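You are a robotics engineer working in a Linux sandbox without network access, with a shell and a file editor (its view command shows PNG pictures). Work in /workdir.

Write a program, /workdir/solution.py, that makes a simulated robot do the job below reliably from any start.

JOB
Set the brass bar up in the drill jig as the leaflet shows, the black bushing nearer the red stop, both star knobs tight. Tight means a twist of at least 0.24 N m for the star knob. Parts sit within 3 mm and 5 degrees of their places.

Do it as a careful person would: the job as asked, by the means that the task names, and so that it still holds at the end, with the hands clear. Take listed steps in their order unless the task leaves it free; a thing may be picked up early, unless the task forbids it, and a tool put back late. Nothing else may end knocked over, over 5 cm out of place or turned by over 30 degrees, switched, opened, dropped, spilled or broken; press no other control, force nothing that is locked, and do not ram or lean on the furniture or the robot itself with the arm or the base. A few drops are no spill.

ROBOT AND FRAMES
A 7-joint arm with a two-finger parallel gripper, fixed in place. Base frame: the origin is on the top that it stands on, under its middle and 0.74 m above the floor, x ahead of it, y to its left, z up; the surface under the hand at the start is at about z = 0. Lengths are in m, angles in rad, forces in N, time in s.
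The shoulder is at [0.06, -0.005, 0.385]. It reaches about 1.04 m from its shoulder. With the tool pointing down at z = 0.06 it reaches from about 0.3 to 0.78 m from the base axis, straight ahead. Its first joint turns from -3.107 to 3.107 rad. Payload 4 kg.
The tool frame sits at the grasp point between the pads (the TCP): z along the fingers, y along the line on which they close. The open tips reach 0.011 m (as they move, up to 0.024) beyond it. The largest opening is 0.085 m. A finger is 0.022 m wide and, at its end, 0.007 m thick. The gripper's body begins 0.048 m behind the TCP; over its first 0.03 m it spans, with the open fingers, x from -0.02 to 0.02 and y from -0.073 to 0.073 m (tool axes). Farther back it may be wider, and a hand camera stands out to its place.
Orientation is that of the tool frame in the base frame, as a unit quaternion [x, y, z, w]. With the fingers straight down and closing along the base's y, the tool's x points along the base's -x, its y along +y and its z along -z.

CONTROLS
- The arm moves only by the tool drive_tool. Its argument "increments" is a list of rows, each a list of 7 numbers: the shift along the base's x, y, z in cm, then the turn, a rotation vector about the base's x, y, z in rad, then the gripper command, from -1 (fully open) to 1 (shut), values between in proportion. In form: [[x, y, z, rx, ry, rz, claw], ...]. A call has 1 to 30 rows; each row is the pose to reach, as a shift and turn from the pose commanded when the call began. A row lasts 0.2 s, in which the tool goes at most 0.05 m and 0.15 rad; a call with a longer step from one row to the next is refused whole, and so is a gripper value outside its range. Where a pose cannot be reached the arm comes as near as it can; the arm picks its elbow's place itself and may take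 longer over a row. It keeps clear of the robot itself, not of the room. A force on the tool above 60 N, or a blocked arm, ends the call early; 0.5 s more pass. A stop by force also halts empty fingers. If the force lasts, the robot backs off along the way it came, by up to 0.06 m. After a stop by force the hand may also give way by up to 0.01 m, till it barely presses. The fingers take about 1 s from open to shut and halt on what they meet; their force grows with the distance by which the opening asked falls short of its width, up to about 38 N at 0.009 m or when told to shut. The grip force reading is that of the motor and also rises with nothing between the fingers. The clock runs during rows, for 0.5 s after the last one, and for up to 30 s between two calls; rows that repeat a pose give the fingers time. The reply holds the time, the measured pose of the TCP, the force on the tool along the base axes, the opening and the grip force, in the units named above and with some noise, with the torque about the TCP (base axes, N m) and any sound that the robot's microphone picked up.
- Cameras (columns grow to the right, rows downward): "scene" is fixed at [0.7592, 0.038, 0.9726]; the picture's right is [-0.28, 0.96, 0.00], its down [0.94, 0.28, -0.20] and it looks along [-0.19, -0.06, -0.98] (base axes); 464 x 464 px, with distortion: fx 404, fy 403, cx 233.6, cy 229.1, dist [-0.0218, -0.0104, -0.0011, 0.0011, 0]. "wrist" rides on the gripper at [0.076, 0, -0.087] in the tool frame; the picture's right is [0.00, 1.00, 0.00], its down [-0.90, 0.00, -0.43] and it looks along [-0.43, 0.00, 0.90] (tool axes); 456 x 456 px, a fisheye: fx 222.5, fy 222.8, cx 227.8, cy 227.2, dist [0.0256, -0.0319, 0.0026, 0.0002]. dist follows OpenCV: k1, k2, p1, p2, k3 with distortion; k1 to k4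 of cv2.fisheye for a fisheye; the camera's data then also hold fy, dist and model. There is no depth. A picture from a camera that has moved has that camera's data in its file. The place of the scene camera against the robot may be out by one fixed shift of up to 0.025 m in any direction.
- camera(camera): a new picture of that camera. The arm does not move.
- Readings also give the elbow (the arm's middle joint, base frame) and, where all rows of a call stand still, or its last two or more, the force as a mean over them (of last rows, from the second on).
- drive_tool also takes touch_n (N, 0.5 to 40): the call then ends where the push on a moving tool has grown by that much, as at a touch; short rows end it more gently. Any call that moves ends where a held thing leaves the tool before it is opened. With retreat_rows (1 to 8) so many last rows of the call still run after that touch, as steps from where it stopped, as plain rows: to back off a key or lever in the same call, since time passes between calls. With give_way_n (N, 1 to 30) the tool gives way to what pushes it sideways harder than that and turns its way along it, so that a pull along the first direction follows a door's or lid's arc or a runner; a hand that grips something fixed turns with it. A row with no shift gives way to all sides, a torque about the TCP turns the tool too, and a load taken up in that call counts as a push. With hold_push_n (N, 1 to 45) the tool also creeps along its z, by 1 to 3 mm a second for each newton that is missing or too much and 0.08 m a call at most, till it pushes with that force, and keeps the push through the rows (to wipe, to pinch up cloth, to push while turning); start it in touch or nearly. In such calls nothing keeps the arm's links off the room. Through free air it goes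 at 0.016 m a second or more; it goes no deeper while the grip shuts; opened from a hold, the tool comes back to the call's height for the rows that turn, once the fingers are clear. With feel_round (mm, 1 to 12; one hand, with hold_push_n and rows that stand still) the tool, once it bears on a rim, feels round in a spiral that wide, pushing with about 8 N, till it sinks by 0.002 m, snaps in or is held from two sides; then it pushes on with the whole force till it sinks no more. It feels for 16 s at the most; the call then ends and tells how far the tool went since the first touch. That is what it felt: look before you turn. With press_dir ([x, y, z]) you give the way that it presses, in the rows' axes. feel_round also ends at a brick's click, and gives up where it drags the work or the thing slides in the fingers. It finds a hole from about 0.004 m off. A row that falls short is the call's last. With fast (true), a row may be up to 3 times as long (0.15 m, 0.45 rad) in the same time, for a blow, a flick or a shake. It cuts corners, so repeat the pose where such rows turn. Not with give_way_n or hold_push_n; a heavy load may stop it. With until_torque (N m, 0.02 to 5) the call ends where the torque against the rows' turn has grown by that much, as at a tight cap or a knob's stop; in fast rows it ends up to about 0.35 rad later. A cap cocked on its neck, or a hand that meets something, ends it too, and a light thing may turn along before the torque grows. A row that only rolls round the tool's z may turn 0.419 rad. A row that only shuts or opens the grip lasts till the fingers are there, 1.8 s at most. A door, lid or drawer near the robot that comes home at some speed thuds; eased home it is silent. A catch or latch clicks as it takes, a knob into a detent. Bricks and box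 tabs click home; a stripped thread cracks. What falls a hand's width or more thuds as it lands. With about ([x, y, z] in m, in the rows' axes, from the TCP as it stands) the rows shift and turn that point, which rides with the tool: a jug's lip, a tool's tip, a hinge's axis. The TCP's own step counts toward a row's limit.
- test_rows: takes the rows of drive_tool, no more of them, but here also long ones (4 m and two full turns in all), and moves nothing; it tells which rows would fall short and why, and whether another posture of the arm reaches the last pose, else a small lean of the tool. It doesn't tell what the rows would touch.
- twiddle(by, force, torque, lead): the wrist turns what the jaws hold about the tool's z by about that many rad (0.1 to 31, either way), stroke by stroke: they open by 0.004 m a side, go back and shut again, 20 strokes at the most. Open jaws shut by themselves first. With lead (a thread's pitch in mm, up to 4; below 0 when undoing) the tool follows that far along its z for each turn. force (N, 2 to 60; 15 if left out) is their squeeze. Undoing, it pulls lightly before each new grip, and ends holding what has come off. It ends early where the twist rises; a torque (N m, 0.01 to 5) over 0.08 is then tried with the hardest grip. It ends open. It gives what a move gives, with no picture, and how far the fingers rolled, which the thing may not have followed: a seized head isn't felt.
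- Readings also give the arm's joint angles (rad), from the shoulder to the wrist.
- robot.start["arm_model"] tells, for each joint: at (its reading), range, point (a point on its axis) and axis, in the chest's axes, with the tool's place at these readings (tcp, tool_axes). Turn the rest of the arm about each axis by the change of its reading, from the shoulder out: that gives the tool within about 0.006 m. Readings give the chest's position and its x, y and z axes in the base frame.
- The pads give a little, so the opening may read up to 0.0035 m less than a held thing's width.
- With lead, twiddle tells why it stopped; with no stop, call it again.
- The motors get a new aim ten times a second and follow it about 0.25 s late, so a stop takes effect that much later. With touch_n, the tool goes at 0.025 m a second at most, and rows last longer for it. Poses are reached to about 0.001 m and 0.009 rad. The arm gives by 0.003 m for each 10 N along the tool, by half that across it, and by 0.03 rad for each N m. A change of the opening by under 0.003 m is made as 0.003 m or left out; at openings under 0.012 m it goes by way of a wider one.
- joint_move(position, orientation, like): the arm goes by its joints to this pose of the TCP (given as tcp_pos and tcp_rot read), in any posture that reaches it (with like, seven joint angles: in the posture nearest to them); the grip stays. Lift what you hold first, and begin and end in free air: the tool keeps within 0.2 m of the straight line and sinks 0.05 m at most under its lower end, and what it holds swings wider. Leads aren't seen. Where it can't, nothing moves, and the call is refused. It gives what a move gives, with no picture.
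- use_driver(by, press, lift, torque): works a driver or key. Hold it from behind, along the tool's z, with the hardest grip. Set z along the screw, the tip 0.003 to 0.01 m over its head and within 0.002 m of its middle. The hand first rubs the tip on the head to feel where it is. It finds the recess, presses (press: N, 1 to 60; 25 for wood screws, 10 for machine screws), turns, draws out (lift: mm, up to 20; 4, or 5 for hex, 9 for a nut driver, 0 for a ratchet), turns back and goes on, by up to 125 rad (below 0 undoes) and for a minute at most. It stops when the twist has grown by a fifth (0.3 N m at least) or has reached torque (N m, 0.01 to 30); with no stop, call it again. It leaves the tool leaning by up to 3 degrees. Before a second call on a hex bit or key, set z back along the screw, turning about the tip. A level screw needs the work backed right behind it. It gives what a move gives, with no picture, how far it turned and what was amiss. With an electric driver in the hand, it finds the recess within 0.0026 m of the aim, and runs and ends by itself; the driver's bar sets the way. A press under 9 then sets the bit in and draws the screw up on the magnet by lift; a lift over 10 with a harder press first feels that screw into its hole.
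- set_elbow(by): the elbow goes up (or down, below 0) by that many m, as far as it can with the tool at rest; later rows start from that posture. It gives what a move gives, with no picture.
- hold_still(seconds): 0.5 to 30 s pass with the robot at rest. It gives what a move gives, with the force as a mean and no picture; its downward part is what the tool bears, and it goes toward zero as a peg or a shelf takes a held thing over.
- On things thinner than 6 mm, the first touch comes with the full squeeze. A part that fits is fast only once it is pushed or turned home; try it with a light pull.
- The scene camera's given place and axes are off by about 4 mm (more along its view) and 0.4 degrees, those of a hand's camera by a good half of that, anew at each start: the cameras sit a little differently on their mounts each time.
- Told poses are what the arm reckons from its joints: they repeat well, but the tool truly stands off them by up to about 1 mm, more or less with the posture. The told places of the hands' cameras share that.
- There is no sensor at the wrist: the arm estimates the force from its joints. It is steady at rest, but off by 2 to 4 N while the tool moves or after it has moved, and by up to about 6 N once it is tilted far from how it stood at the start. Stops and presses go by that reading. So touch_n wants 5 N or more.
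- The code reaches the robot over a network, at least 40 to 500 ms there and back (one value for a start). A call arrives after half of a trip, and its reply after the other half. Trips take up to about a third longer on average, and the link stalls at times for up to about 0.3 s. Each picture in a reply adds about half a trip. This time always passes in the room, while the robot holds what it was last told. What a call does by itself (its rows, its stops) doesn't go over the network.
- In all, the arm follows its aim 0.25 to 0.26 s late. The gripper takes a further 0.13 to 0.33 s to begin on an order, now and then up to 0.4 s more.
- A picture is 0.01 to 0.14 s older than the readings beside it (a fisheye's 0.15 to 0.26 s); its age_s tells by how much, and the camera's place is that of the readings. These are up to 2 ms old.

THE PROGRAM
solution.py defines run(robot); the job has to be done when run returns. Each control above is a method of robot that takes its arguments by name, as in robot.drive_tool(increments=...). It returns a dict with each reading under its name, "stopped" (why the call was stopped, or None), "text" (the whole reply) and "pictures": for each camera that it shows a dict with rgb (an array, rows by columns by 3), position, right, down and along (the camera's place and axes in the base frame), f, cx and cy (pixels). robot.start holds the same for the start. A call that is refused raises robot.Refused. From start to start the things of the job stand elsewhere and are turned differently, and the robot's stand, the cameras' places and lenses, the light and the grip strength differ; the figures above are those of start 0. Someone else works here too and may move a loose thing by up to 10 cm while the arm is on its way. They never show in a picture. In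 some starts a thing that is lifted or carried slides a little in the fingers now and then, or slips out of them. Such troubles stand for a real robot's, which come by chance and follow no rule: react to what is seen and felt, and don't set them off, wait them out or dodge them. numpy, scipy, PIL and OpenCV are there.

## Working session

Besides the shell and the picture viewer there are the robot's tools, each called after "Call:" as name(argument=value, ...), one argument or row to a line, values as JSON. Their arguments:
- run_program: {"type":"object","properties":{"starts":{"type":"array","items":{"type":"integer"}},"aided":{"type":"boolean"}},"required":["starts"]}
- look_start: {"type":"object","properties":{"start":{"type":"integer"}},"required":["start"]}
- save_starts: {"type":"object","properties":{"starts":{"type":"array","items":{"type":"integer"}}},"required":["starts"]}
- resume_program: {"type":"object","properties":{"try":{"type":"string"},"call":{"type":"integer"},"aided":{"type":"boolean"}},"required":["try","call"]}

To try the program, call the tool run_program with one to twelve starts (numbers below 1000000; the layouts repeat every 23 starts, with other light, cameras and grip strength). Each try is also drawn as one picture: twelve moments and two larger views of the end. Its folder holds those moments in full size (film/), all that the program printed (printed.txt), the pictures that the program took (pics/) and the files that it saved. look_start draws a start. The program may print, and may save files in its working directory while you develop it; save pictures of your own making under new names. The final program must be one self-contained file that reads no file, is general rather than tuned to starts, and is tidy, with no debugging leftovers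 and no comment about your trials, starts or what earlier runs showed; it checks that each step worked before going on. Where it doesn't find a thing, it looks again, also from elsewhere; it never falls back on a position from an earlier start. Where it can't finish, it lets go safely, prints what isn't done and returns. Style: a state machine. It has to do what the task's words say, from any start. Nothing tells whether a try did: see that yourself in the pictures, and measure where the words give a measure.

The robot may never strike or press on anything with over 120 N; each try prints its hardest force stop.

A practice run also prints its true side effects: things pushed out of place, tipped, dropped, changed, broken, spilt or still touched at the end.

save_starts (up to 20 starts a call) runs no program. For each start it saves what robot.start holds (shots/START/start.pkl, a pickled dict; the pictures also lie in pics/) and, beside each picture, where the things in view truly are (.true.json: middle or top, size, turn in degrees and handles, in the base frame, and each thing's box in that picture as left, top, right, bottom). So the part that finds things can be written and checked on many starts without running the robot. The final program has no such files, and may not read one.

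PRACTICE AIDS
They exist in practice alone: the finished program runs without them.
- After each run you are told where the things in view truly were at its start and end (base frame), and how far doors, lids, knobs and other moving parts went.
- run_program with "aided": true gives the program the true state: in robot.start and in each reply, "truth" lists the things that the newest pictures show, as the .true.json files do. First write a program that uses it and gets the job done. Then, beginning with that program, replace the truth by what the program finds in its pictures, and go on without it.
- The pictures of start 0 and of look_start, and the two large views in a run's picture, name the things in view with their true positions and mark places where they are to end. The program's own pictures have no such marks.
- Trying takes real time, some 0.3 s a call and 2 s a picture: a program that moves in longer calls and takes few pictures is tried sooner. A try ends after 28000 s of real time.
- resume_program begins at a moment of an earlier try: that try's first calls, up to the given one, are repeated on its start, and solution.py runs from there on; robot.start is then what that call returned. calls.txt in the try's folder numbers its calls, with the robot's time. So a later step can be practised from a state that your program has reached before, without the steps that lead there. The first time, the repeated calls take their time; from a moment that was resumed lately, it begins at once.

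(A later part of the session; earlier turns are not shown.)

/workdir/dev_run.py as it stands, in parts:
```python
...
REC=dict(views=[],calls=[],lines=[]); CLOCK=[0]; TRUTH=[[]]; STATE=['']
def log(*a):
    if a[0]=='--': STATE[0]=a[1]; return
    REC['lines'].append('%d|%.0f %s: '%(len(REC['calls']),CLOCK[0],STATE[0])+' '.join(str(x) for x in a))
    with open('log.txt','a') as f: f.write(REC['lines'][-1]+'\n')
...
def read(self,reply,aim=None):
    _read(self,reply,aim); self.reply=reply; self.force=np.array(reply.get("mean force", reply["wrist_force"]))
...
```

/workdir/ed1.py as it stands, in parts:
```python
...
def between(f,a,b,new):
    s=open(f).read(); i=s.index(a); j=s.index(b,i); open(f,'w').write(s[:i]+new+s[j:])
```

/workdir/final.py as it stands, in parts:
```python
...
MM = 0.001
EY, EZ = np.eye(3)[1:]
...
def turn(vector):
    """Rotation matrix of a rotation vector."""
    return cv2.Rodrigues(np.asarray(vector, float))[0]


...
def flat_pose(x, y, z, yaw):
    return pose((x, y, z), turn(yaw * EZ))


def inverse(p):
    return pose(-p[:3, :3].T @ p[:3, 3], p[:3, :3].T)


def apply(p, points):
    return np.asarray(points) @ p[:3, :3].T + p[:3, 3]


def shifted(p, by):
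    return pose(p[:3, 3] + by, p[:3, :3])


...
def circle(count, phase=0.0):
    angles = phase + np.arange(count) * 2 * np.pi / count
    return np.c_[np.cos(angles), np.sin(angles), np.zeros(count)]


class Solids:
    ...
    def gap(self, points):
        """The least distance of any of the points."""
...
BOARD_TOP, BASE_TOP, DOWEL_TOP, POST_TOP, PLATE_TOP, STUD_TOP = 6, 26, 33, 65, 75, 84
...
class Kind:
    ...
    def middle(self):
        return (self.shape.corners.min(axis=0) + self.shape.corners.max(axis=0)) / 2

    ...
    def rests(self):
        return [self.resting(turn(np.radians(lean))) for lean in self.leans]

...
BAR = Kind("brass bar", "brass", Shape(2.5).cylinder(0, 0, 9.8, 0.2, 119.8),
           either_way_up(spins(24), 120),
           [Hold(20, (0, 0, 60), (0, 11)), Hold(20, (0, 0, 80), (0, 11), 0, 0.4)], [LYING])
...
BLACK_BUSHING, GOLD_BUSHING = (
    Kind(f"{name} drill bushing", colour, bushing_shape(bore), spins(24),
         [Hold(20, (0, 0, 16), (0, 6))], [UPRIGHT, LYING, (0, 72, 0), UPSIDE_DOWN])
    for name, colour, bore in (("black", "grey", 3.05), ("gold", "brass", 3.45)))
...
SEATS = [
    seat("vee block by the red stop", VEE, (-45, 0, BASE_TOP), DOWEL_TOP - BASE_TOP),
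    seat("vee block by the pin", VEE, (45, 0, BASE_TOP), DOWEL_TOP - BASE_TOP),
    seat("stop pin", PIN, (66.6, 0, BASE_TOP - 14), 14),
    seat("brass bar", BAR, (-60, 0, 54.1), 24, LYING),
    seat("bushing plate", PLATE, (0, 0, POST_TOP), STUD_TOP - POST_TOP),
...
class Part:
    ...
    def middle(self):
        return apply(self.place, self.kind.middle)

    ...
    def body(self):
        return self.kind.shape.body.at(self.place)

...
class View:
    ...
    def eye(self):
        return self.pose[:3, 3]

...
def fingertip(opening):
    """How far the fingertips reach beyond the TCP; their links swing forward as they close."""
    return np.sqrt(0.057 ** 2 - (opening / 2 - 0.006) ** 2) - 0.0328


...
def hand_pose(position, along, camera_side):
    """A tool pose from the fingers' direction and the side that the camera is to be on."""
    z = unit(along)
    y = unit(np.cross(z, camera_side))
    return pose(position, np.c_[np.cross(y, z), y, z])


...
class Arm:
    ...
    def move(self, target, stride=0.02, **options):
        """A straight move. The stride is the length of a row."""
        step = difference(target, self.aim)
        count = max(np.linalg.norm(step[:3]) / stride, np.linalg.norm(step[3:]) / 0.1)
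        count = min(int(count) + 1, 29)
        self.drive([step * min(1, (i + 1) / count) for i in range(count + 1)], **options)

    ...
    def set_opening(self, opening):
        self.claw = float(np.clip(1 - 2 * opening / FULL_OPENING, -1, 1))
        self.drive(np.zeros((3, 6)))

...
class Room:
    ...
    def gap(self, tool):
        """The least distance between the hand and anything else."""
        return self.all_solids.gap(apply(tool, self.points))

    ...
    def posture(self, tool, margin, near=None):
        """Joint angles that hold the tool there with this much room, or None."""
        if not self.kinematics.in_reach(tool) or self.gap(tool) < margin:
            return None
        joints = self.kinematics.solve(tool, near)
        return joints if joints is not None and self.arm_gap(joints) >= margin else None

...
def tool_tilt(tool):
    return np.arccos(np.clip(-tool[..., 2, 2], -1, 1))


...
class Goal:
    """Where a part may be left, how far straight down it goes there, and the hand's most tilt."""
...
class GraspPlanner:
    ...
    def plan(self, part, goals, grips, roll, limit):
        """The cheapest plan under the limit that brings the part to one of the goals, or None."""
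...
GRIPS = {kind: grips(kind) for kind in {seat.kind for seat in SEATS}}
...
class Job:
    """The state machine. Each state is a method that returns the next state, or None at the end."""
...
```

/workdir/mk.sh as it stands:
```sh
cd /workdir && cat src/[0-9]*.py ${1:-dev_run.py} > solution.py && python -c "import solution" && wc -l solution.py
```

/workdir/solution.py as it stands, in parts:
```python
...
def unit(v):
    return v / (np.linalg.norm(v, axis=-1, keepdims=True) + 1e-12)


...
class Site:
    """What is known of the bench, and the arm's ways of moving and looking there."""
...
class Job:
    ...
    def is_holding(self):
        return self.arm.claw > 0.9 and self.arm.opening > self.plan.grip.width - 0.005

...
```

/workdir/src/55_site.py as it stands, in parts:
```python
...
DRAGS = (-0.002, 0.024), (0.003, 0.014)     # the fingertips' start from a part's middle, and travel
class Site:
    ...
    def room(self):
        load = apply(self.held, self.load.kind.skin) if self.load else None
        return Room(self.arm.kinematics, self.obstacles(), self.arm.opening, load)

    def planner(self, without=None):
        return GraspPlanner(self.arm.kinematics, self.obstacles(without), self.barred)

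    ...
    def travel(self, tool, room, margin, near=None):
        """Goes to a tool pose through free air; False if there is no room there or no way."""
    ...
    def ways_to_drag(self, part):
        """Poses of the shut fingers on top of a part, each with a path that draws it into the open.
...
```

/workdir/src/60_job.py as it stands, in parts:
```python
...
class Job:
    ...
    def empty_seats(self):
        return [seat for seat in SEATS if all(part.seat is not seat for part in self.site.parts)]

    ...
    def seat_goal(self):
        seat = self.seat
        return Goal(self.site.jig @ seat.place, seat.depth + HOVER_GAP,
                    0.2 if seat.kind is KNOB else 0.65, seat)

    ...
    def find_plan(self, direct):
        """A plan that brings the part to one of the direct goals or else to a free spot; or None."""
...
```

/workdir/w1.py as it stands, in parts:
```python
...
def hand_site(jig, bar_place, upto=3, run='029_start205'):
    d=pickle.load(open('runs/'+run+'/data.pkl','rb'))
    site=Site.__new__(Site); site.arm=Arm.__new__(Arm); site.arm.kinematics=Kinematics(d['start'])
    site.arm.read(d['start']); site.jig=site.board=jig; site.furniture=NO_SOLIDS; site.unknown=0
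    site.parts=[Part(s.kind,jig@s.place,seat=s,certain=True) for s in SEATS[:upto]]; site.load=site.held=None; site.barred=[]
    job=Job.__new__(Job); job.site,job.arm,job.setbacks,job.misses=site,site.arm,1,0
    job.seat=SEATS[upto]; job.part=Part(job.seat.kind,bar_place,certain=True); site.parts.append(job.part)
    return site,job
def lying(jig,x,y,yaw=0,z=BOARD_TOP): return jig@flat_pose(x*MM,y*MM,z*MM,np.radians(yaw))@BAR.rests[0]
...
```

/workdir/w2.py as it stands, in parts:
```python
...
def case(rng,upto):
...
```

```bash
cd /workdir; export OMP_NUM_THREADS=1 OPENBLAS_NUM_THREADS=1; python - <<'E'
from ed1 import *
f='src/55_site.py'
between(f,"        leans = [np.zeros(3)] + [tilt * axis for tilt in (0.2, 0.4)","            if min(room.gap(tool), room.gap(shifted(tool, path)))",
'''        leans = [np.eye(3)] + [turn(tilt * axis) for tilt in (0.2, 0.4) for axis in circle(8)]
        for lean, (ahead, length), way, side in product(leans, DRAGS, ways[:5], (1, -1)):
            tips, up = part.middle + ahead * way + 0.04 * EZ, lean @ EZ
            tool = hand_pose(tips + fingertip(0) * up, -up, side * way)
            for _ in range(4):
                tool = shifted(tool, -part.body.gap(apply(tool, room.points)) * EZ)
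            path = length * (way + lean @ way) / 2
''')
E
tail -20 src/55_site.py
cat > w5.py <<'E'
from w2 import *
np.set_printoptions(precision=1,legacy='1.25')
def first(site,part):
    site.arm.opening=0; room=site.room(); t=time.time()
    for tool,path in site.ways_to_drag(part):
        if room.posture(shifted(tool,0.025*EZ),0) is not None:
            return round(float(tool_tilt(tool)),2),round(np.linalg.norm(path)*1000),site.jig[:3,:3].T@path*1000,site.jig[:3,:3].T@(apply(tool,(0,0,fingertip(0)))-part.middle)*1000,round(time.time()-t,1)
jig=flat_pose(0.405,-0.009,0,np.radians(45)); site,job=hand_site(jig,lying(jig,0.7,65.8)); print(first(site,job.part))
for i in (2,3,10,12,18,20,26,32,192,242,354,402,424,179,412):
    site,job,txt=case(np.random.default_rng(i),[3,1,3,4,6,8,2,7][i%8]); print(i,txt,first(site,job.part))
from collections import Counter; C=Counter()
for i in range(100,500):
    if i%8==6: continue
    site,job,txt=case(np.random.default_rng(i),[3,1,3,4,6,8,2,7][i%8]); o=first(site,job.part); C[job.part.kind.name,o and o[:2]]+=1
    if not o: print('none',i,txt,'r %.2f'%np.linalg.norm(job.part.middle[:2]))
for k in sorted(C,key=str): print(k,C[k])
E
time python w5.py
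```

```text
        while np.isfinite(costs).any():
            spot = points[costs.argmin()]
            costs[np.linalg.norm(points - spot, axis=1) < 0.08] = np.inf
            yield spot

    def ways_to_drag(self, part):
        """Poses of the shut fingers on top of a part, each with a path that draws it into the open.
        A round part rolls half as far as the fingers go, and so works its way back across the tips."""
        room, things = Room(self.arm.kinematics, self.obstacles(part), 0), self.things(part)
        skin = apply(part.place, part.kind.skin)
        ways = sorted(circle(24), key=lambda way: -things.gap(skin + 0.024 * way))
        leans = [np.eye(3)] + [turn(tilt * axis) for tilt in (0.2, 0.4) for axis in circle(8)]
        for lean, (ahead, length), way, side in product(leans, DRAGS, ways[:5], (1, -1)):
            tips, up = part.middle + ahead * way + 0.04 * EZ, lean @ EZ
            tool = hand_pose(tips + fingertip(0) * up, -up, side * way)
            for _ in range(4):
                tool = shifted(tool, -part.body.gap(apply(tool, room.points)) * EZ)
            path = length * (way + lean @ way) / 2
            if min(room.gap(tool), room.gap(shifted(tool, path))) > LEAST_GAP:
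                yield tool, path
(0.0, 14, array([ 0., 14.,  0.]), array([-0. ,  3. ,  9.6]), 0.0)
2 brass bar rest 0 at [57. 68. 16.] yaw 178 jig [309. -16.   0.] [  0.   0. -45.] (0.0, 14, array([ 3.6, 13.5,  0. ]), array([0.8, 2.9, 9.6]), 0.0)
3 bushing plate rest 0 at [-12.  99.  11.] yaw 288 jig [ 280. -343.    0.] [0. 0. 0.] (0.0, 24, array([ 0., 24.,  0.]), array([ 0. , -2. ,  4.8]), 0.0)
10 brass bar rest 0 at [49. 70. 16.] yaw 176 jig [ 280. -343.    0.] [0. 0. 0.] (0.0, 24, array([ 0., 24.,  0.]), array([ 0. , -2. ,  9.5]), 0.0)
12 gold drill bushing rest 1 at [-102.   26.   16.] yaw 68 jig [ 280. -243.    0.] [0. 0. 0.] (0.2, 14, array([-14.,   0.,   0.]), array([-3. , -0. ,  9.8]), 0.1)
18 brass bar rest 0 at [102. -33.  16.] yaw 94 jig [441. -44.   0.] [ 0.  0. 45.] (0.0, 24, array([24., -0.,  0.]), array([-2. ,  0. ,  9.5]), 0.0)
20 gold drill bushing rest 1 at [  3. -70.  16.] yaw 44 jig [441. -44.   0.] [ 0.  0. 45.] (0.0, 14, array([ -0., -14.,   0.]), array([ 0. , -3. ,  9.8]), 0.0)
26 brass bar rest 0 at [-30.  72.  16.] yaw 187 jig [309. -16.   0.] [  0.   0. -45.] (0.0, 24, array([ 0., 24.,  0.]), array([ 0. , -2. ,  9.6]), 0.0)
32 brass bar rest 0 at [-25. -65.  16.] yaw -0 jig [441. -44.   0.] [ 0.  0. 45.] (0.0, 14, array([ -0., -14.,   0.]), array([ 0. , -3. ,  9.6]), 0.0)
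192 brass bar rest 0 at [-57. -67.  16.] yaw 1 jig [309. -16.   0.] [  0.   0. -45.] (0.4, 14, array([ -0., -14.,   0.]), array([ 0. , -3. , 12.4]), 0.4)
242 brass bar rest 0 at [-100.   30.   16.] yaw -88 jig [370.  26.   0.] [ 0.  0. 45.] (0.2, 14, array([-14.,   0.,   0.]), array([-3. , -0. , 11.1]), 0.1)
354 brass bar rest 0 at [-64.  71.  16.] yaw 185 jig [370.  26.   0.] [ 0.  0. 45.] (0.2, 24, array([-0. , 23.8,  2.4]), array([ 0. , -2. ,  9.2]), 0.1)
402 brass bar rest 0 at [-111.   15.   16.] yaw -102 jig [370.  26.   0.] [ 0.  0. 45.] (0.2, 24, array([-12. ,  20.6,   2.1]), array([ 1. , -1.7, 11.4]), 0.1)
424 brass bar rest 0 at [-41.  67.  16.] yaw 182 jig [441. -44.   0.] [ 0.  0. 45.] (0.0, 14, array([ 0., 14.,  0.]), array([-0. ,  3. ,  9.7]), 0.0)
179 bushing plate rest 0 at [-129.   30.   11.] yaw 346 jig [405.  -9.   0.] [ 0.  0. 45.] (0.2, 24, array([-23.9,   0.1,  -1.7]), array([ 2. , -0. ,  7.3]), 0.0)
412 gold drill bushing rest 2 at [-55. -70.  16.] yaw 58 jig [309. -16.   0.] [  0.   0. -45.] (0.4, 24, array([-11.5, -20.8,   2.3]), array([ 1. ,  1.7, 12.9]), 0.4)
none 163 bushing plate rest 0 at [-42. 115.  11.] yaw 204 jig [ 280. -343.    0.] [0. 0. 0.] r 0.33
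none 203 bushing plate rest 0 at [ 38. 115.  11.] yaw 31 jig [441. -44.   0.] [ 0.  0. 45.] r 0.39
none 451 bushing plate rest 0 at [-38. 115.  11.] yaw 329 jig [370.  26.   0.] [ 0.  0. 45.] r 0.27
('brass bar', (0.0, 14)) 45
('brass bar', (0.0, 24)) 50
('brass bar', (0.2, 14)) 1
('brass bar', (0.2, 24)) 3
('brass bar', (0.4, 14)) 1
('bushing plate', (0.0, 24)) 43
('bushing plate', (0.2, 14)) 1
('bushing plate', (0.2, 24)) 3
('bushing plate', None) 3
('gold drill bushing', (0.0, 14)) 10
('gold drill bushing', (0.0, 24)) 24
('gold drill bushing', (0.2, 14)) 10
('gold drill bushing', (0.2, 24)) 4
('gold drill bushing', (0.4, 24)) 2
('star knob', (0.0, 14)) 19
('star knob', (0.0, 24)) 74
('star knob', (0.2, 14)) 2
('star knob', (0.2, 24)) 5
('vee block', (0.0, 24)) 46
('vee block', (0.2, 24)) 3
('vee block', (0.4, 24)) 1
real	0m16.272s
user	0m16.150s
sys	0m0.100s
```

```bash
cd /workdir; export OMP_NUM_THREADS=1 OPENBLAS_NUM_THREADS=1; cat > dev_drag.py <<'E'


DONE=set(); FORCE={}
_pg=Job.plan_grasp
def plan_grasp(self):
    kind,site=self.part.kind,self.site
    if kind in (BAR,BLACK_BUSHING) and kind not in DONE:
        yaws=[0,np.pi] if kind is BAR else [np.pi/4,3*np.pi/4,5*np.pi/4,7*np.pi/4,np.pi/2,-np.pi/2]
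        rest=kind.rests[0 if kind is BAR else 1]
        goals=[Goal(site.jig@flat_pose(0,0.082 if kind is BAR else 0.084,BOARD_TOP*MM,y)@rest) for y in yaws]
        self.plan=site.planner(self.part).plan(self.part,goals,GRIPS[kind],0,10)
        if not self.plan and kind is not BAR:
            goals=[Goal(site.jig@flat_pose(0,0.084,BOARD_TOP*MM,0)@r) for r in (kind.rests[0],kind.rests[3])]
            self.plan=site.planner(self.part).plan(self.part,goals,GRIPS[kind],0,10)
        log('INJECT plan',bool(self.plan))
        if self.plan: self.misses=0; self.inj=True; return self.pick
        DONE.add(kind)
    if FORCE.get(kind):
        FORCE[kind]-=1; log('INJECT natural plan',bool(self.find_plan([self.seat_goal()]))); return self.make_room
    return _pg(self)
Job.plan_grasp=plan_grasp
_sd=Job.set_down
def set_down(self):
    nxt=_sd(self)
    if getattr(self,'inj',0):
        self.inj=0; arm,site,part=self.arm,self.site,self.part; DONE.add(part.kind); FORCE[part.kind]=1
        arm.move(shifted(arm.aim,0.04*EZ)); arm.set_opening(0); y=site.jig[:3,1]
        for yy in (0.112,):
          for lean in (0,0.15,-0.15):
            for side in (1,-1):
                up=turn(lean*y)@EZ
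                tool=hand_pose(apply(site.jig,(0,yy,0.012))+fingertip(0)*up,-up,side*y)
                if site.travel(shifted(tool,0.04*EZ),site.room(),0):
                    arm.move(tool,touch_n=8); arm.move(shifted(tool,-y*(yy-0.0865)),stride=0.001,touch_n=10); log('INJECT pushed',arm.force,arm.stopped)
                    arm.move(shifted(arm.aim,0.003*y),stride=0.002); arm.move(shifted(arm.aim,0.06*EZ))
                    part.place=shifted(part.place,-y*(apply(inverse(site.jig),part.middle)[1]-0.066)); return nxt
    return nxt
Job.set_down=set_down
SEATS_ALL=SEATS
_es=Job.choose
def choose(self):
    e=self.empty_seats()
    if e and e[0].kind is GOLD_BUSHING: return None
    return _es(self)
Job.choose=choose
E
./mk.sh "dev_run.py dev_drag.py"
```

```text
bash: ./mk.sh: Permission denied
```

Call:
run_program(
  starts=[270,253,257],
  aided=true,
)

```text
start 270: the program ran to its end; ended at 1111 s after 568 calls; force stops 0; side effects: none; picture: runs/037_start270/film.png
truly, at the start (base frame, m): vee block middle [0.344, -0.185, 0.021], turned -132.0 degrees; vee block middle [0.27, -0.089, 0.021], turned 158.0 degrees; stop pin middle [0.626, 0.329, 0.034], turned 45.0 degrees; brass bar middle [0.339, 0.05, 0.016], turned -140.0 degrees; bushing plate middle [0.64, 0.084, 0.01], turned -156.0 degrees; black drill bushing middle [0.691, 0.215, 0.017], turned -69.0 degrees; gold drill bushing middle [0.689, 0.311, 0.017], turned -34.0 degrees; star knob middle [0.619, 0.2, 0.019], turned -173.0 degrees; star knob middle [0.799, 0.113, 0.013], turned 134.0 degrees; jig kit board middle [0.467, 0.113, 0.011], turned 45.0 degrees; jig base middle [0.405, -0.009, 0.045], turned 45.0 degrees; drill jig leaflet middle [0.339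, 0.394, 0.133], turned 41.0 degrees
truly, at the end (base frame, m): vee block middle [0.372, -0.041, 0.041], turned -135.0 degrees; vee block middle [0.436, 0.022, 0.041], turned -135.0 degrees; stop pin middle [0.452, 0.037, 0.04], turned -30.0 degrees; brass bar middle [0.404, -0.01, 0.054], turned 45.0 degrees; bushing plate middle [0.404, -0.009, 0.07], turned 45.0 degrees; black drill bushing middle [0.394, -0.02, 0.076], turned -10.0 degrees; gold drill bushing middle [0.414, 0.002, 0.076], turned -19.0 degrees; star knob middle [0.377, 0.018, 0.088], turned 75.0 degrees; star knob middle [0.431, -0.036, 0.088], turned 73.0 degrees; jig base middle [0.404, -0.009, 0.045], turned 45.0 degrees; jig kit board middle [0.466, 0.113, 0.011], turned 45.0 degrees; drill jig leaflet middle [0.339, 0.394, 0.133], turned 41.0 degrees
truly, parts that move: mower starter handle slides from 0 (shut) to 450 (open) mm: -0 at the start, -0 to -0 on the way, -0 at the end
The vee block by the red stop is in place.
The vee block by the pin is in place.
The stop pin is in place.
The brass bar is in place.
The bushing plate is in place.
The black bushing is in place.
The gold bushing is in place.
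The first star knob is in place.
The second star knob is in place.

start 253: the program ran to its end; ended at 1063 s after 552 calls; force stops 0; side effects: none; picture: runs/037_start253/film.png
truly, at the start (base frame, m): vee block middle [0.323, -0.179, 0.02], turned 122.0 degrees; vee block middle [0.296, -0.045, 0.021], turned -23.0 degrees; stop pin middle [0.661, 0.294, 0.034], turned 45.0 degrees; brass bar middle [0.402, 0.206, 0.01], turned -159.0 degrees; bushing plate middle [0.575, 0.041, 0.011], turned 61.0 degrees; black drill bushing middle [0.759, 0.028, 0.011], turned 159.0 degrees; gold drill bushing middle [0.72, 0.296, 0.011], turned -47.0 degrees; star knob middle [0.637, 0.135, 0.019], turned -94.0 degrees; star knob middle [0.609, 0.201, 0.019], turned -179.0 degrees; jig base middle [0.441, -0.044, 0.045], turned 45.0 degrees; jig kit board middle [0.502, 0.078, 0.011], turned 45.0 degrees
truly, at the end (base frame, m): vee block middle [0.408, -0.077, 0.041], turned -135.0 degrees; vee block middle [0.472, -0.013, 0.041], turned -135.0 degrees; stop pin middle [0.487, 0.002, 0.04], turned -74.0 degrees; brass bar middle [0.44, -0.045, 0.054], turned -135.0 degrees; bushing plate middle [0.44, -0.045, 0.07], turned 45.0 degrees; black drill bushing middle [0.43, -0.056, 0.076], turned 160.0 degrees; gold drill bushing middle [0.451, -0.035, 0.076], turned -32.0 degrees; star knob middle [0.413, -0.018, 0.088], turned -165.0 degrees; star knob middle [0.467, -0.072, 0.088], turned -161.0 degrees; jig base middle [0.44, -0.045, 0.045], turned 45.0 degrees; jig kit board middle [0.502, 0.078, 0.011], turned 45.0 degrees; drill jig leaflet middle [0.286, 0.293, 0.133], turned 45.0 degrees
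truly, parts that move: mower starter handle slides from 0 (shut) to 450 (open) mm: -0 at the start, -0 to -0 on the way, -0 at the end
The vee block by the red stop is in place.
The vee block by the pin is in place.
The stop pin is in place.
The brass bar is in place.
The bushing plate is in place.
The black bushing is in place.
The gold bushing is in place.
The first star knob is in place.
The second star knob is in place.

start 257: the program ran to its end; ended at 1707 s after 814 calls; force stops 0; side effects: none; picture: runs/037_start257/film.png
truly, at the start (base frame, m): vee block middle [0.207, 0.222, 0.015], turned 6.0 degrees; vee block middle [0.135, 0.067, 0.019], turned 39.0 degrees; stop pin middle [0.647, -0.237, 0.034], turned -45.0 degrees; brass bar middle [0.413, 0.097, 0.016], turned 137.0 degrees; bushing plate middle [0.364, -0.237, 0.009], turned 162.0 degrees; black drill bushing middle [0.549, -0.355, 0.017], turned 13.0 degrees; gold drill bushing middle [0.538, -0.424, 0.011], turned -151.0 degrees; star knob middle [0.65, -0.333, 0.016], turned -137.0 degrees; star knob middle [0.532, -0.175, 0.019], turned 83.0 degrees; jig kit board middle [0.431, -0.078, 0.011], turned -45.0 degrees; drill jig leaflet middle [0.556, 0.174, 0.133], turned -43.0 degrees; jig base middle [0.309, -0.016, 0.045], turned -45.0 degrees
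truly, at the end (base frame, m): vee block middle [0.278, 0.016, 0.041], turned -45.0 degrees; vee block middle [0.341, -0.048, 0.041], turned -45.0 degrees; stop pin middle [0.356, -0.063, 0.04], turned -83.0 degrees; brass bar middle [0.309, -0.016, 0.054], turned 135.0 degrees; bushing plate middle [0.309, -0.016, 0.07], turned -45.0 degrees; black drill bushing middle [0.299, -0.005, 0.076], turned 27.0 degrees; gold drill bushing middle [0.32, -0.026, 0.076], turned 164.0 degrees; star knob middle [0.282, -0.043, 0.088], turned 164.0 degrees; star knob middle [0.336, 0.011, 0.088], turned 107.0 degrees; jig base middle [0.309, -0.016, 0.045], turned -45.0 degrees; jig kit board middle [0.431, -0.078, 0.011], turned -45.0 degrees; drill jig leaflet middle [0.556, 0.174, 0.133], turned -43.0 degrees
truly, parts that move: mower starter handle slides from 0 (shut) to 450 (open) mm: -0 at the start, -0 to -0 on the way, -0 at the end
The vee block by the red stop is in place.
carry: a move was stopped: the held thing left the tool; the commanded pose is now the measured one
The vee block by the pin is in place.
carry: a move was stopped: the held thing left the tool; the commanded pose is now the measured one
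The stop pin is in place.
The brass bar is in place.
The bushing plate is in place.
The black bushing is in place.
The gold bushing is in place.
The first star knob is in place.
carry: a move was stopped: the held thing left the tool; the commanded pose is now the measured one
The second star knob is in place.
```

```bash
cd /workdir; export OMP_NUM_THREADS=1 OPENBLAS_NUM_THREADS=1; ls -l mk.sh; cmp runs/037_start270/solution.py final_035.py && echo "run 037 used final_035"; bash mk.sh "dev_run.py dev_drag.py" && grep -c "ways_to_drag\|INJECT" solution.py
```

```text
-rw-r--r-- 1 agent agent 116 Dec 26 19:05 mk.sh
run 037 used final_035
2374 solution.py
5
```

```bash
cd /workdir; ls -ld --time-style=full-iso runs/036_start2{18,31,50,51} runs/037_*; ls -l --time-style=full-iso runs/037_start270/{printed.txt,film.png} runs/036_start251/{printed.txt,film.png} final_035.py dev_drag.py; uptime
```

```text
drwxr-xr-x 4 agent agent 4096 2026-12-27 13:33:21.927352118 +0000 runs/036_start218
drwxr-xr-x 4 agent agent 4096 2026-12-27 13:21:09.039352118 +0000 runs/036_start231
drwxr-xr-x 4 agent agent 4096 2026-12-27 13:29:44.523392697 +0000 runs/036_start250
drwxr-xr-x 4 agent agent 4096 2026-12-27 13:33:49.827352118 +0000 runs/036_start251
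drwxr-xr-x 4 agent agent 4096 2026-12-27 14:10:53.623352118 +0000 runs/037_start253
drwxr-xr-x 4 agent agent 4096 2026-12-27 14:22:31.275352118 +0000 runs/037_start257
drwxr-xr-x 4 agent agent 4096 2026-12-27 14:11:50.731352118 +0000 runs/037_start270
-rw-r--r-- 1 agent agent    2195 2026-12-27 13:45:08.543352118 +0000 dev_drag.py
-rw-r--r-- 1 agent agent  106917 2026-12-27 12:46:38.087315012 +0000 final_035.py
-rw-r--r-- 1 agent agent 1075922 1970-01-01 00:00:00.000000000 +0000 runs/036_start251/film.png
-rw-r--r-- 1 agent agent     555 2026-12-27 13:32:58.055352118 +0000 runs/036_start251/printed.txt
-rw-r--r-- 1 agent agent 1002346 1970-01-01 00:00:00.000000000 +0000 runs/037_start270/film.png
-rw-r--r-- 1 agent agent     293 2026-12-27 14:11:05.763352118 +0000 runs/037_start270/printed.txt
 14:40:44 up 22:18,  0 users,  load average: 0.07, 0.02, 0.03
```

```bash
cd /workdir; export OMP_NUM_THREADS=1 OPENBLAS_NUM_THREADS=1; cat > dev_drag.py <<'E'


# Practice only: sets one part tight against the jig, then lets the program free and lift it.
S=dict(pushed=False,force=1)
def mode(site):
    x=site.jig[0,3]
    return (SEATS[3],0) if abs(x-0.405)<0.01 else (SEATS[3],0.1) if abs(x-0.441)<0.01 else (SEATS[6],0.1)
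Job.empty_seats=lambda self: [mode(self.site)[0]] if self.site.jig is not None else []
def beside(site,part):
    kind=part.kind
    sets=[[(0.082,y,kind.rests[0]) for y in (0,np.pi)]] if kind is BAR else [[(0.084,y,kind.rests[1]) for y in np.arange(8)*np.pi/4],[(0.084,0,kind.rests[i]) for i in (0,3)]]
    for s in sets:
        plan=site.planner(part).plan(part,[Goal(site.jig@flat_pose(0,d,BOARD_TOP*MM,y)@r) for d,y,r in s],GRIPS[kind],0,10)
        if plan: return plan
def pushers(site):
    y=site.jig[:3,1]; out=unit(apply(site.jig,(0,0.1,0))*(1,1,0))
    for lean in (0,0.1,0.2):
        for side in (1,-1):
            up=unit(EZ+lean*out); yield hand_pose(apply(site.jig,(0,0.112,0.012))+fingertip(0)*up,-up,side*y)
_pg=Job.plan_grasp
def plan_grasp(self):
    if not S['pushed']:
        self.plan=beside(self.site,self.part); self.misses=0; log('INJECT plan',bool(self.plan))
        if self.plan: return self.pick
        S['pushed']=True
    if S['force']:
        S['force']=0; log('INJECT forced drag'); self.drags+=1; return self.drag
    return _pg(self)
Job.plan_grasp=plan_grasp
_sd=Job.set_down
def set_down(self):
    nxt=_sd(self); arm,site,part=self.arm,self.site,self.part; S['pushed']=True
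    arm.set_opening(0); y=site.jig[:3,1]
    for tool in pushers(site):
        if site.travel(shifted(tool,0.04*EZ),site.room(),0):
            arm.move(tool,touch_n=8); arm.move(shifted(tool,-y*0.0255),stride=0.001,touch_n=10); log('INJECT pushed',arm.force,arm.stopped)
            arm.move(shifted(arm.aim,0.003*y+0.06*EZ))
            part.place=shifted(part.place,-y*(apply(inverse(site.jig),part.middle)[1]-0.066)); break
    return nxt
Job.set_down=set_down
_wd=Site.ways_to_drag
Site.ways_to_drag=lambda self,part: ((t,p) for t,p in _wd(self,part) if tool_tilt(t)>=mode(self)[1])
_lift=Job.lift
def lift(self):
    nxt=_lift(self)
    if S['pushed']: log('INJECT lifted after drag',self.is_holding()); return None
    return self.carry
Job.lift=lift
_l=log
def log(*a):
    if a[0]=='--' and len(REC['calls'])>175: raise SystemError('test is long enough')
    _l(*a)
_run=run
def run(robot):
    _run(robot); raise SystemError('practice build: not a solution')
E
bash mk.sh "dev_run.py dev_drag.py" && cat > w6.py <<'E'
from w2 import *
src=open('dev_drag.py').read(); exec(src[src.index('def beside'):src.index('_pg=Job')])
for jig,upto in ((flat_pose(0.405,-0.009,0,np.pi/4),3),(flat_pose(0.441,-0.044,0,np.pi/4),3),(flat_pose(0.28,-0.343,0,0),6)):
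    kind=SEATS[upto].kind; site,job=hand_site(jig,jig@flat_pose(0.2,0,0.006,0.3)@kind.rests[0 if upto==3 else 1],upto); site.parts=[job.part]; site.arm.opening=0
    print(bool(beside(site,job.part)),[site.room().posture(t,0) is not None and site.room().posture(shifted(t,0.04*EZ),0) is not None for t in pushers(site)])
E
timeout 40 python w6.py; grep -c "practice build" solution.py
```

```text
2384 solution.py
True [True, True, True, True, True, True]
True [True, True, True, True, True, True]
True [True, True, True, True, True, True]
1
```

Call:
run_program(
  starts=[293,276,283],
  aided=true,
)

```text
start 293: the program crashed; ended at 295 s after 133 calls; force stops 0; side effects: dj bar is still touched; picture: runs/038_start293/film.png
truly, at the start (base frame, m): vee block middle [0.344, -0.185, 0.021], turned -132.0 degrees; vee block middle [0.27, -0.089, 0.021], turned 158.0 degrees; stop pin middle [0.626, 0.329, 0.034], turned 45.0 degrees; brass bar middle [0.339, 0.05, 0.016], turned -140.0 degrees; bushing plate middle [0.64, 0.084, 0.01], turned -156.0 degrees; black drill bushing middle [0.691, 0.215, 0.017], turned -69.0 degrees; gold drill bushing middle [0.689, 0.311, 0.017], turned -34.0 degrees; star knob middle [0.619, 0.2, 0.019], turned -173.0 degrees; star knob middle [0.799, 0.113, 0.013], turned 134.0 degrees; jig base middle [0.405, -0.009, 0.045], turned 45.0 degrees; jig kit board middle [0.467, 0.113, 0.011], turned 45.0 degrees
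truly, at the end (base frame, m): vee block middle [0.344, -0.185, 0.021], turned -132.0 degrees; vee block middle [0.27, -0.089, 0.021], turned 158.0 degrees; stop pin middle [0.626, 0.329, 0.034], turned 45.0 degrees; brass bar middle [0.344, 0.06, 0.061], turned -135.0 degrees; bushing plate middle [0.64, 0.084, 0.01], turned -156.0 degrees; black drill bushing middle [0.691, 0.215, 0.017], turned -69.0 degrees; gold drill bushing middle [0.689, 0.311, 0.017], turned -34.0 degrees; star knob middle [0.619, 0.2, 0.019], turned -173.0 degrees; star knob middle [0.799, 0.113, 0.013], turned 134.0 degrees; jig base middle [0.405, -0.009, 0.045], turned 45.0 degrees; jig kit board middle [0.467, 0.113, 0.011], turned 45.0 degrees; drill jig leaflet middle [0.339, 0.394, 0.133], turned 41.0 degrees
There is no room to take the brass bar.
Not done: the brass bar is not in place.
133|295 lift: END ['brass bar'] cpu 76 MB 226
Traceback (most recent call last):
  File "solution.py", line 2384, in run
    _run(robot); raise SystemError('practice build: not a solution')
                 ^^^^^^^^^^^^^^^^^^^^^^^^^^^^^^^^^^^^^^^^^^^^^^^^^^^
SystemError: practice build: not a solution

start 276: the program crashed; ended at 296 s after 120 calls; force stops 0; side effects: dj vee1 is still touched; picture: runs/038_start276/film.png
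truly, at the start (base frame, m): vee block middle [0.323, -0.179, 0.02], turned 122.0 degrees; vee block middle [0.296, -0.045, 0.021], turned -23.0 degrees; stop pin middle [0.661, 0.293, 0.034], turned 45.0 degrees; brass bar middle [0.402, 0.206, 0.01], turned -159.0 degrees; bushing plate middle [0.575, 0.04, 0.011], turned 61.0 degrees; black drill bushing middle [0.759, 0.027, 0.011], turned 159.0 degrees; gold drill bushing middle [0.72, 0.296, 0.011], turned -47.0 degrees; star knob middle [0.637, 0.135, 0.019], turned -94.0 degrees; star knob middle [0.61, 0.201, 0.019], turned -179.0 degrees; jig kit board middle [0.502, 0.078, 0.011], turned 45.0 degrees; drill jig leaflet middle [0.287, 0.293, 0.133], turned 45.0 degrees; jig base middle [0.441, -0.045, 0.045], turned 45.0 degrees
truly, at the end (base frame, m): vee block middle [0.323, -0.179, 0.02], turned 122.0 degrees; vee block middle [0.299, -0.048, 0.068], turned -23.0 degrees; stop pin middle [0.661, 0.293, 0.034], turned 45.0 degrees; brass bar middle [0.372, -0.02, 0.016], turned -136.0 degrees; bushing plate middle [0.575, 0.04, 0.011], turned 61.0 degrees; black drill bushing middle [0.759, 0.027, 0.011], turned 159.0 degrees; gold drill bushing middle [0.72, 0.296, 0.011], turned -47.0 degrees; star knob middle [0.637, 0.135, 0.019], turned -94.0 degrees; star knob middle [0.61, 0.201, 0.019], turned -179.0 degrees; jig base middle [0.441, -0.045, 0.045], turned 45.0 degrees; jig kit board middle [0.502, 0.078, 0.011], turned 45.0 degrees; drill jig leaflet middle [0.287, 0.293, 0.133], turned 45.0 degrees
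truly, parts that move: mower starter handle slides from 0 (shut) to 450 (open) mm: -0 at the start, -0 to -0 on the way, -0 at the end
inspect: the brass bar is not where it seemed to be
There is no room to take the brass bar.
Not done: the brass bar is not in place.
120|296 lift: END ['brass bar'] cpu 77 MB 226
Traceback (most recent call last):
  File "solution.py", line 2384, in run
    _run(robot); raise SystemError('practice build: not a solution')
                 ^^^^^^^^^^^^^^^^^^^^^^^^^^^^^^^^^^^^^^^^^^^^^^^^^^^
SystemError: practice build: not a solution

start 283: the program crashed; ended at 373 s after 159 calls; force stops 0; side effects: dj gold is still touched; picture: runs/038_start283/film.png
truly, at the start (base frame, m): vee block middle [0.022, -0.243, 0.015], turned -147.0 degrees; vee block middle [0.101, -0.288, 0.021], turned 121.0 degrees; stop pin middle [0.625, -0.26, 0.034], turned 0.0 degrees; brass bar middle [0.27, -0.149, 0.01], turned 7.0 degrees; bushing plate middle [0.377, -0.357, 0.011], turned 20.0 degrees; black drill bushing middle [0.483, -0.379, 0.017], turned -125.0 degrees; gold drill bushing middle [0.661, -0.488, 0.011], turned -32.0 degrees; star knob middle [0.567, -0.346, 0.019], turned -101.0 degrees; star knob middle [0.54, -0.514, 0.013], turned -36.0 degrees; jig kit board middle [0.36, -0.3, 0.011], turned 0.0 degrees; drill jig leaflet middle [0.425, -0.01, 0.133], turned 1.0 degrees; jig base middle [0.23, -0.343, 0.045], turned 0.0 degrees
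truly, at the end (base frame, m): vee block middle [0.022, -0.243, 0.015], turned -147.0 degrees; vee block middle [0.101, -0.288, 0.021], turned 121.0 degrees; stop pin middle [0.625, -0.26, 0.034], turned 0.0 degrees; brass bar middle [0.27, -0.149, 0.01], turned 7.0 degrees; bushing plate middle [0.377, -0.357, 0.011], turned 20.0 degrees; black drill bushing middle [0.483, -0.379, 0.017], turned -125.0 degrees; gold drill bushing middle [0.25, -0.252, 0.051], turned -53.0 degrees; star knob middle [0.567, -0.346, 0.019], turned -101.0 degrees; star knob middle [0.54, -0.514, 0.013], turned -36.0 degrees; jig base middle [0.23, -0.343, 0.045], turned 0.0 degrees; jig kit board middle [0.36, -0.3, 0.011], turned 0.0 degrees; drill jig leaflet middle [0.425, -0.01, 0.133], turned 1.0 degrees; mower starter handle middle [0.406, 0.181, 0.029], slid to -0.0 (shut 0.0, open 0.45)
truly, parts that move: mower starter handle slides from 0 (shut) to 450 (open) mm: -0 at the start, -0 to -0 on the way, -0 at the end
There is no room to take the gold drill bushing.
lift: a move was stopped: stopped in row 5: the held thing left the tool; the commanded pose is now the measured one
Not done: the gold bushing is not in place.
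156|373 lift: END ['gold bushing'] cpu 69 MB 226
Traceback (most recent call last):
  File "solution.py", line 2384, in run
    _run(robot); raise SystemError('practice build: not a solution')
                 ^^^^^^^^^^^^^^^^^^^^^^^^^^^^^^^^^^^^^^^^^^^^^^^^^^^
SystemError: practice build: not a solution
```

```bash
cd /workdir; cp final_035.py solution.py; for r in runs/038_*; do echo == $r; grep -E "INJECT|drag|TROUBLE|inspect |plan |closed|Error" $r/log.txt | cut -c1-190; done
```

```text
== runs/038_start276
57|126 inspect: inspect brass bar [ 95.3 227.1  11.6] [ 18.   90.  -17.7] 0.37 0.32 T[26.3 15.9  0.4]/4
57|126 plan_grasp: INJECT plan True
63|145 pick: closed 0.0195 35.0 [ 1.2 -0.  -0.2]
77|178 set_down: INJECT pushed [ 2.1 -0.7  1. ] None
86|192 inspect: inspect brass bar [-82.1  66.8  15.8] [ 0.7 90.  -0.7] 0.47 0.5 T[ 5.9  6.1 -0.1]/70
86|192 inspect: TROUBLE the brass bar is not where it seemed to be 
94|211 inspect: inspect brass bar [-90.8  67.7  18.1] [ 0.5 89.7 -0.6] 0.58 0.62 T[-1.   0.7  2.5]/70
94|211 plan_grasp: INJECT forced drag
98|232 drag: drag [-17.  -16.8  -1.7] 0.2 [ 0.3  0.1 -2.2  2.9 -3.5 -2.3] [ 1.3 -1.1  2.2] None
99|235 drag: dragged [-16.8 -17.3  -2.4   2.8  -3.3  -4.9] [3.4 0.4 8.1] None
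110|255 inspect: inspect brass bar [-90.9  66.8  15.8] [ 0.6 90.  -0.7] 0.55 0.55 T[-0.3 -0.1 -0.1]/72
110|255 make_room: plan 0.1 [-100.  -180.     0.1] [-0.  0. 90.] open 0.062 tilts [10. 10.] grip [-3.3  0.  31.6] [  0. 170.   0.]
118|293 pick: closed 0.044 34.8 [ 2.1 -1.3  0.4]
120|296 lift: INJECT lifted after drag True
== runs/038_start283
62|132 inspect: inspect gold drill bushing [ 431.1 -144.4   -0.5] [-0.  -0.1  0.2] 0.38 0.41 T[-1.5 -1.3 -0.6]/0
62|132 plan_grasp: INJECT plan True
70|152 pick: closed 0.0199 21.1 [ 2.  -0.   0.5]
85|194 set_down: INJECT pushed [0.9 8.  1.5] None
95|214 inspect: inspect gold drill bushing [-6.5 60.6 15.9] [-24.1  87.6  24.1] 0.24 0.24 T[-0.7 -0.4 -0.2]/90
95|214 plan_grasp: INJECT forced drag
99|233 drag: drag [ 3.7 13.5  0.7] 0.2 [ 1.1 -1.5 -0.3 -2.3 -0.2 -1.5] [-1.  -0.7  7.7] None
100|235 drag: dragged [ 3.9 11.2  1.  -6.   4.7 -2.5] [-3.4 -3.8  9.8] None
110|254 inspect: inspect gold drill bushing [-11.2  63.6  11.2] [-18.3  69.4  25.6] 0.3 0.32 T[-0.8 -0.9 -1.2]/71
115|282 drag: drag [ 0.1 13.9  1. ] 0.2 [ 0.9  0.1  0.2 -6.1  1.   0.6] [-1.3 -1.4  0.4] stopped in row 20: the force o
117|285 drag: dragged [ 0.8 14.3  0.2 -6.1  1.   0.6] [-0.7 -1.2 -0.7] None
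127|303 inspect: inspect gold drill bushing [-10.8  68.2  15.9] [-25.4  87.3  25.4] 0.28 0.28 T[-1.2 -0.5 -0.2]/90
127|303 plan_grasp: plan 2.6 direct open 0.026 tilts [60. 30.] grip [ 3.   0.  35.9] [  -0. -150.   -0.]
135|327 pick: closed 0.0196 20.9 [3.3 1.7 1.1]
136|328 lift: TROUBLE a move was stopped: stopped in row 5: the held thing left the tool; the commanded pose is now the measured one 
146|348 inspect: inspect gold drill bushing [-6.8 72.  15.9] [-26.6  87.1  26.6] 0.29 0.32 T[-1.3 -0.5 -0.1]/90
146|348 plan_grasp: plan 2.22 direct open 0.03 tilts [55. 35.] grip [ 4.2  0.  32.7] [  -0. -145.   -0.]
154|370 pick: closed 0.0196 20.7 [2.7 0.3 0.7]
156|373 lift: INJECT lifted after drag True
== runs/038_start293
61|123 inspect: inspect brass bar [-64.4  93.5  15.7] [ 3.6 89.9 -3.5] 0.53 0.6 T[ 0.4  0.4 -0.5]/0
61|123 plan_grasp: INJECT plan True
68|148 pick: closed 0.0201 33.7 [ 0.  -0.   1.4]
81|179 set_down: INJECT pushed [-1.2  0.7 -0.6] None
90|193 inspect: inspect brass bar [-59.7  66.   15.7] [ 0.1 89.9  0. ] 0.55 0.58 T[-0.  -0.3 -0.5]/90
90|193 plan_grasp: INJECT forced drag
95|210 drag: drag [-9.9  9.9  0. ] 0.0 [ 0.2 -0.1  0.4  0.8  1.8 -2.3] [-0.8 -0.7  0.7] stopped in row 20: the force o
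97|212 drag: dragged [-8.6  8.7  0.6 -0.8 -1.8 -2.3] [ 1.9 -2.1  4.4] None
106|227 inspect: inspect brass bar [-59.7  72.2  15.7] [ 0.  89.9  0.1] 0.57 0.59 T[ 0.5  0.1 -0.5]/54
111|252 drag: drag [-17.  17.   0.] 0.0 [ 0.4  0.5  0.7 -3.4 -2.9 -0.5] [-0.7 -0.4  1.9] stopped in row 20: the force o
113|255 drag: dragged [-16.9  17.9   0.8  -2.3  -5.5  -0.5] [ 0.8 -0.4  4.5] None
123|270 inspect: inspect brass bar [-59.5  84.7  15.7] [-127.2    0.1 -127.3] 0.59 0.65 T[ 0.8  0.1 -0.5]/18
123|270 plan_grasp: plan 1.58 direct open 0.026 tilts [18.  10.1] grip [59.1  0.  11.6] [  0. -80.   0.]
131|292 pick: closed 0.0201 33.8 [0.8 1.1 2.1]
133|295 lift: INJECT lifted after drag True
```

```bash
cd /workdir; export OMP_NUM_THREADS=1 OPENBLAS_NUM_THREADS=1; python fin.py && cp final.py solution.py && cp final.py final_039.py && cp -r src src_039 && python -c "import solution" && diff final_035.py solution.py; grep -nE "log\(|INJECT|TRUTH|truth|pickle|open\(" solution.py
```

```text
once: ['__add__']
attr never read: set()
unused in find_all {'mask'}
2252 lines
1421a1422,1424
> DRAGS = (-0.002, 0.024), (0.003, 0.014)     # the fingertips' start from a part's middle, and travel
> 
> 
1598a1602,1617
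>     def ways_to_drag(self, part):
>         """Poses of the shut fingers on top of a part, each with a path that draws it into the open.
>         A round part rolls half as far as the fingers go, and so works its way back across the tips."""
>         room, things = Room(self.arm.kinematics, self.obstacles(part), 0), self.things(part)
>         skin = apply(part.place, part.kind.skin)
>         ways = sorted(circle(24), key=lambda way: -things.gap(skin + 0.024 * way))
>         leans = [np.eye(3)] + [turn(tilt * axis) for tilt in (0.2, 0.4) for axis in circle(8)]
>         for lean, (ahead, length), way, side in product(leans, DRAGS, ways[:5], (1, -1)):
>             tips, up = part.middle + ahead * way + 0.04 * EZ, lean @ EZ
>             tool = hand_pose(tips + fingertip(0) * up, -up, side * way)
>             for _ in range(4):
>                 tool = shifted(tool, -part.body.gap(apply(tool, room.points)) * EZ)
>             path = length * (way + lean @ way) / 2
>             if min(room.gap(tool), room.gap(shifted(tool, path))) > LEAST_GAP:
>                 yield tool, path
> 
1605d1623
< DRAG = 0.024            # a round part rolls half as far as the fingers go on top of it
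1964,1972c1982,1983
<         room, things = Room(arm.kinematics, site.obstacles(part), 0), site.things(part)
<         skin = apply(part.place, part.kind.skin)
<         height = part.body.tops(part.middle + 0.005 * circle(4)).max()
<         top = np.array((*part.middle[:2], height + fingertip(0)))
<         ways = sorted(DRAG * circle(24), key=lambda way: -things.gap(skin + way))
<         for way, side in product(ways[:5], (1, -1)):
<             tool = hand_pose(top - 2 * MM * unit(way), -EZ, side * way)
<             if (min(room.gap(tool), room.gap(shifted(tool, way))) > LEAST_GAP
<                     and site.travel(shifted(tool, 0.025 * EZ), site.room(), 0)):
---
>         for tool, path in site.ways_to_drag(part):
>             if site.travel(shifted(tool, 0.025 * EZ), site.room(), 0):
1976c1987
<                 arm.move(shifted(arm.aim, way), stride=0.003, touch_n=20)
---
>                 arm.move(shifted(arm.aim, path), stride=0.003, touch_n=20)
1978c1989
<                 part.place = shifted(part.place, way / 2)
---
>                 part.place = shifted(part.place, path * (0.5, 0.5, 0))
523:        logs = np.log(self.image + 8)
```

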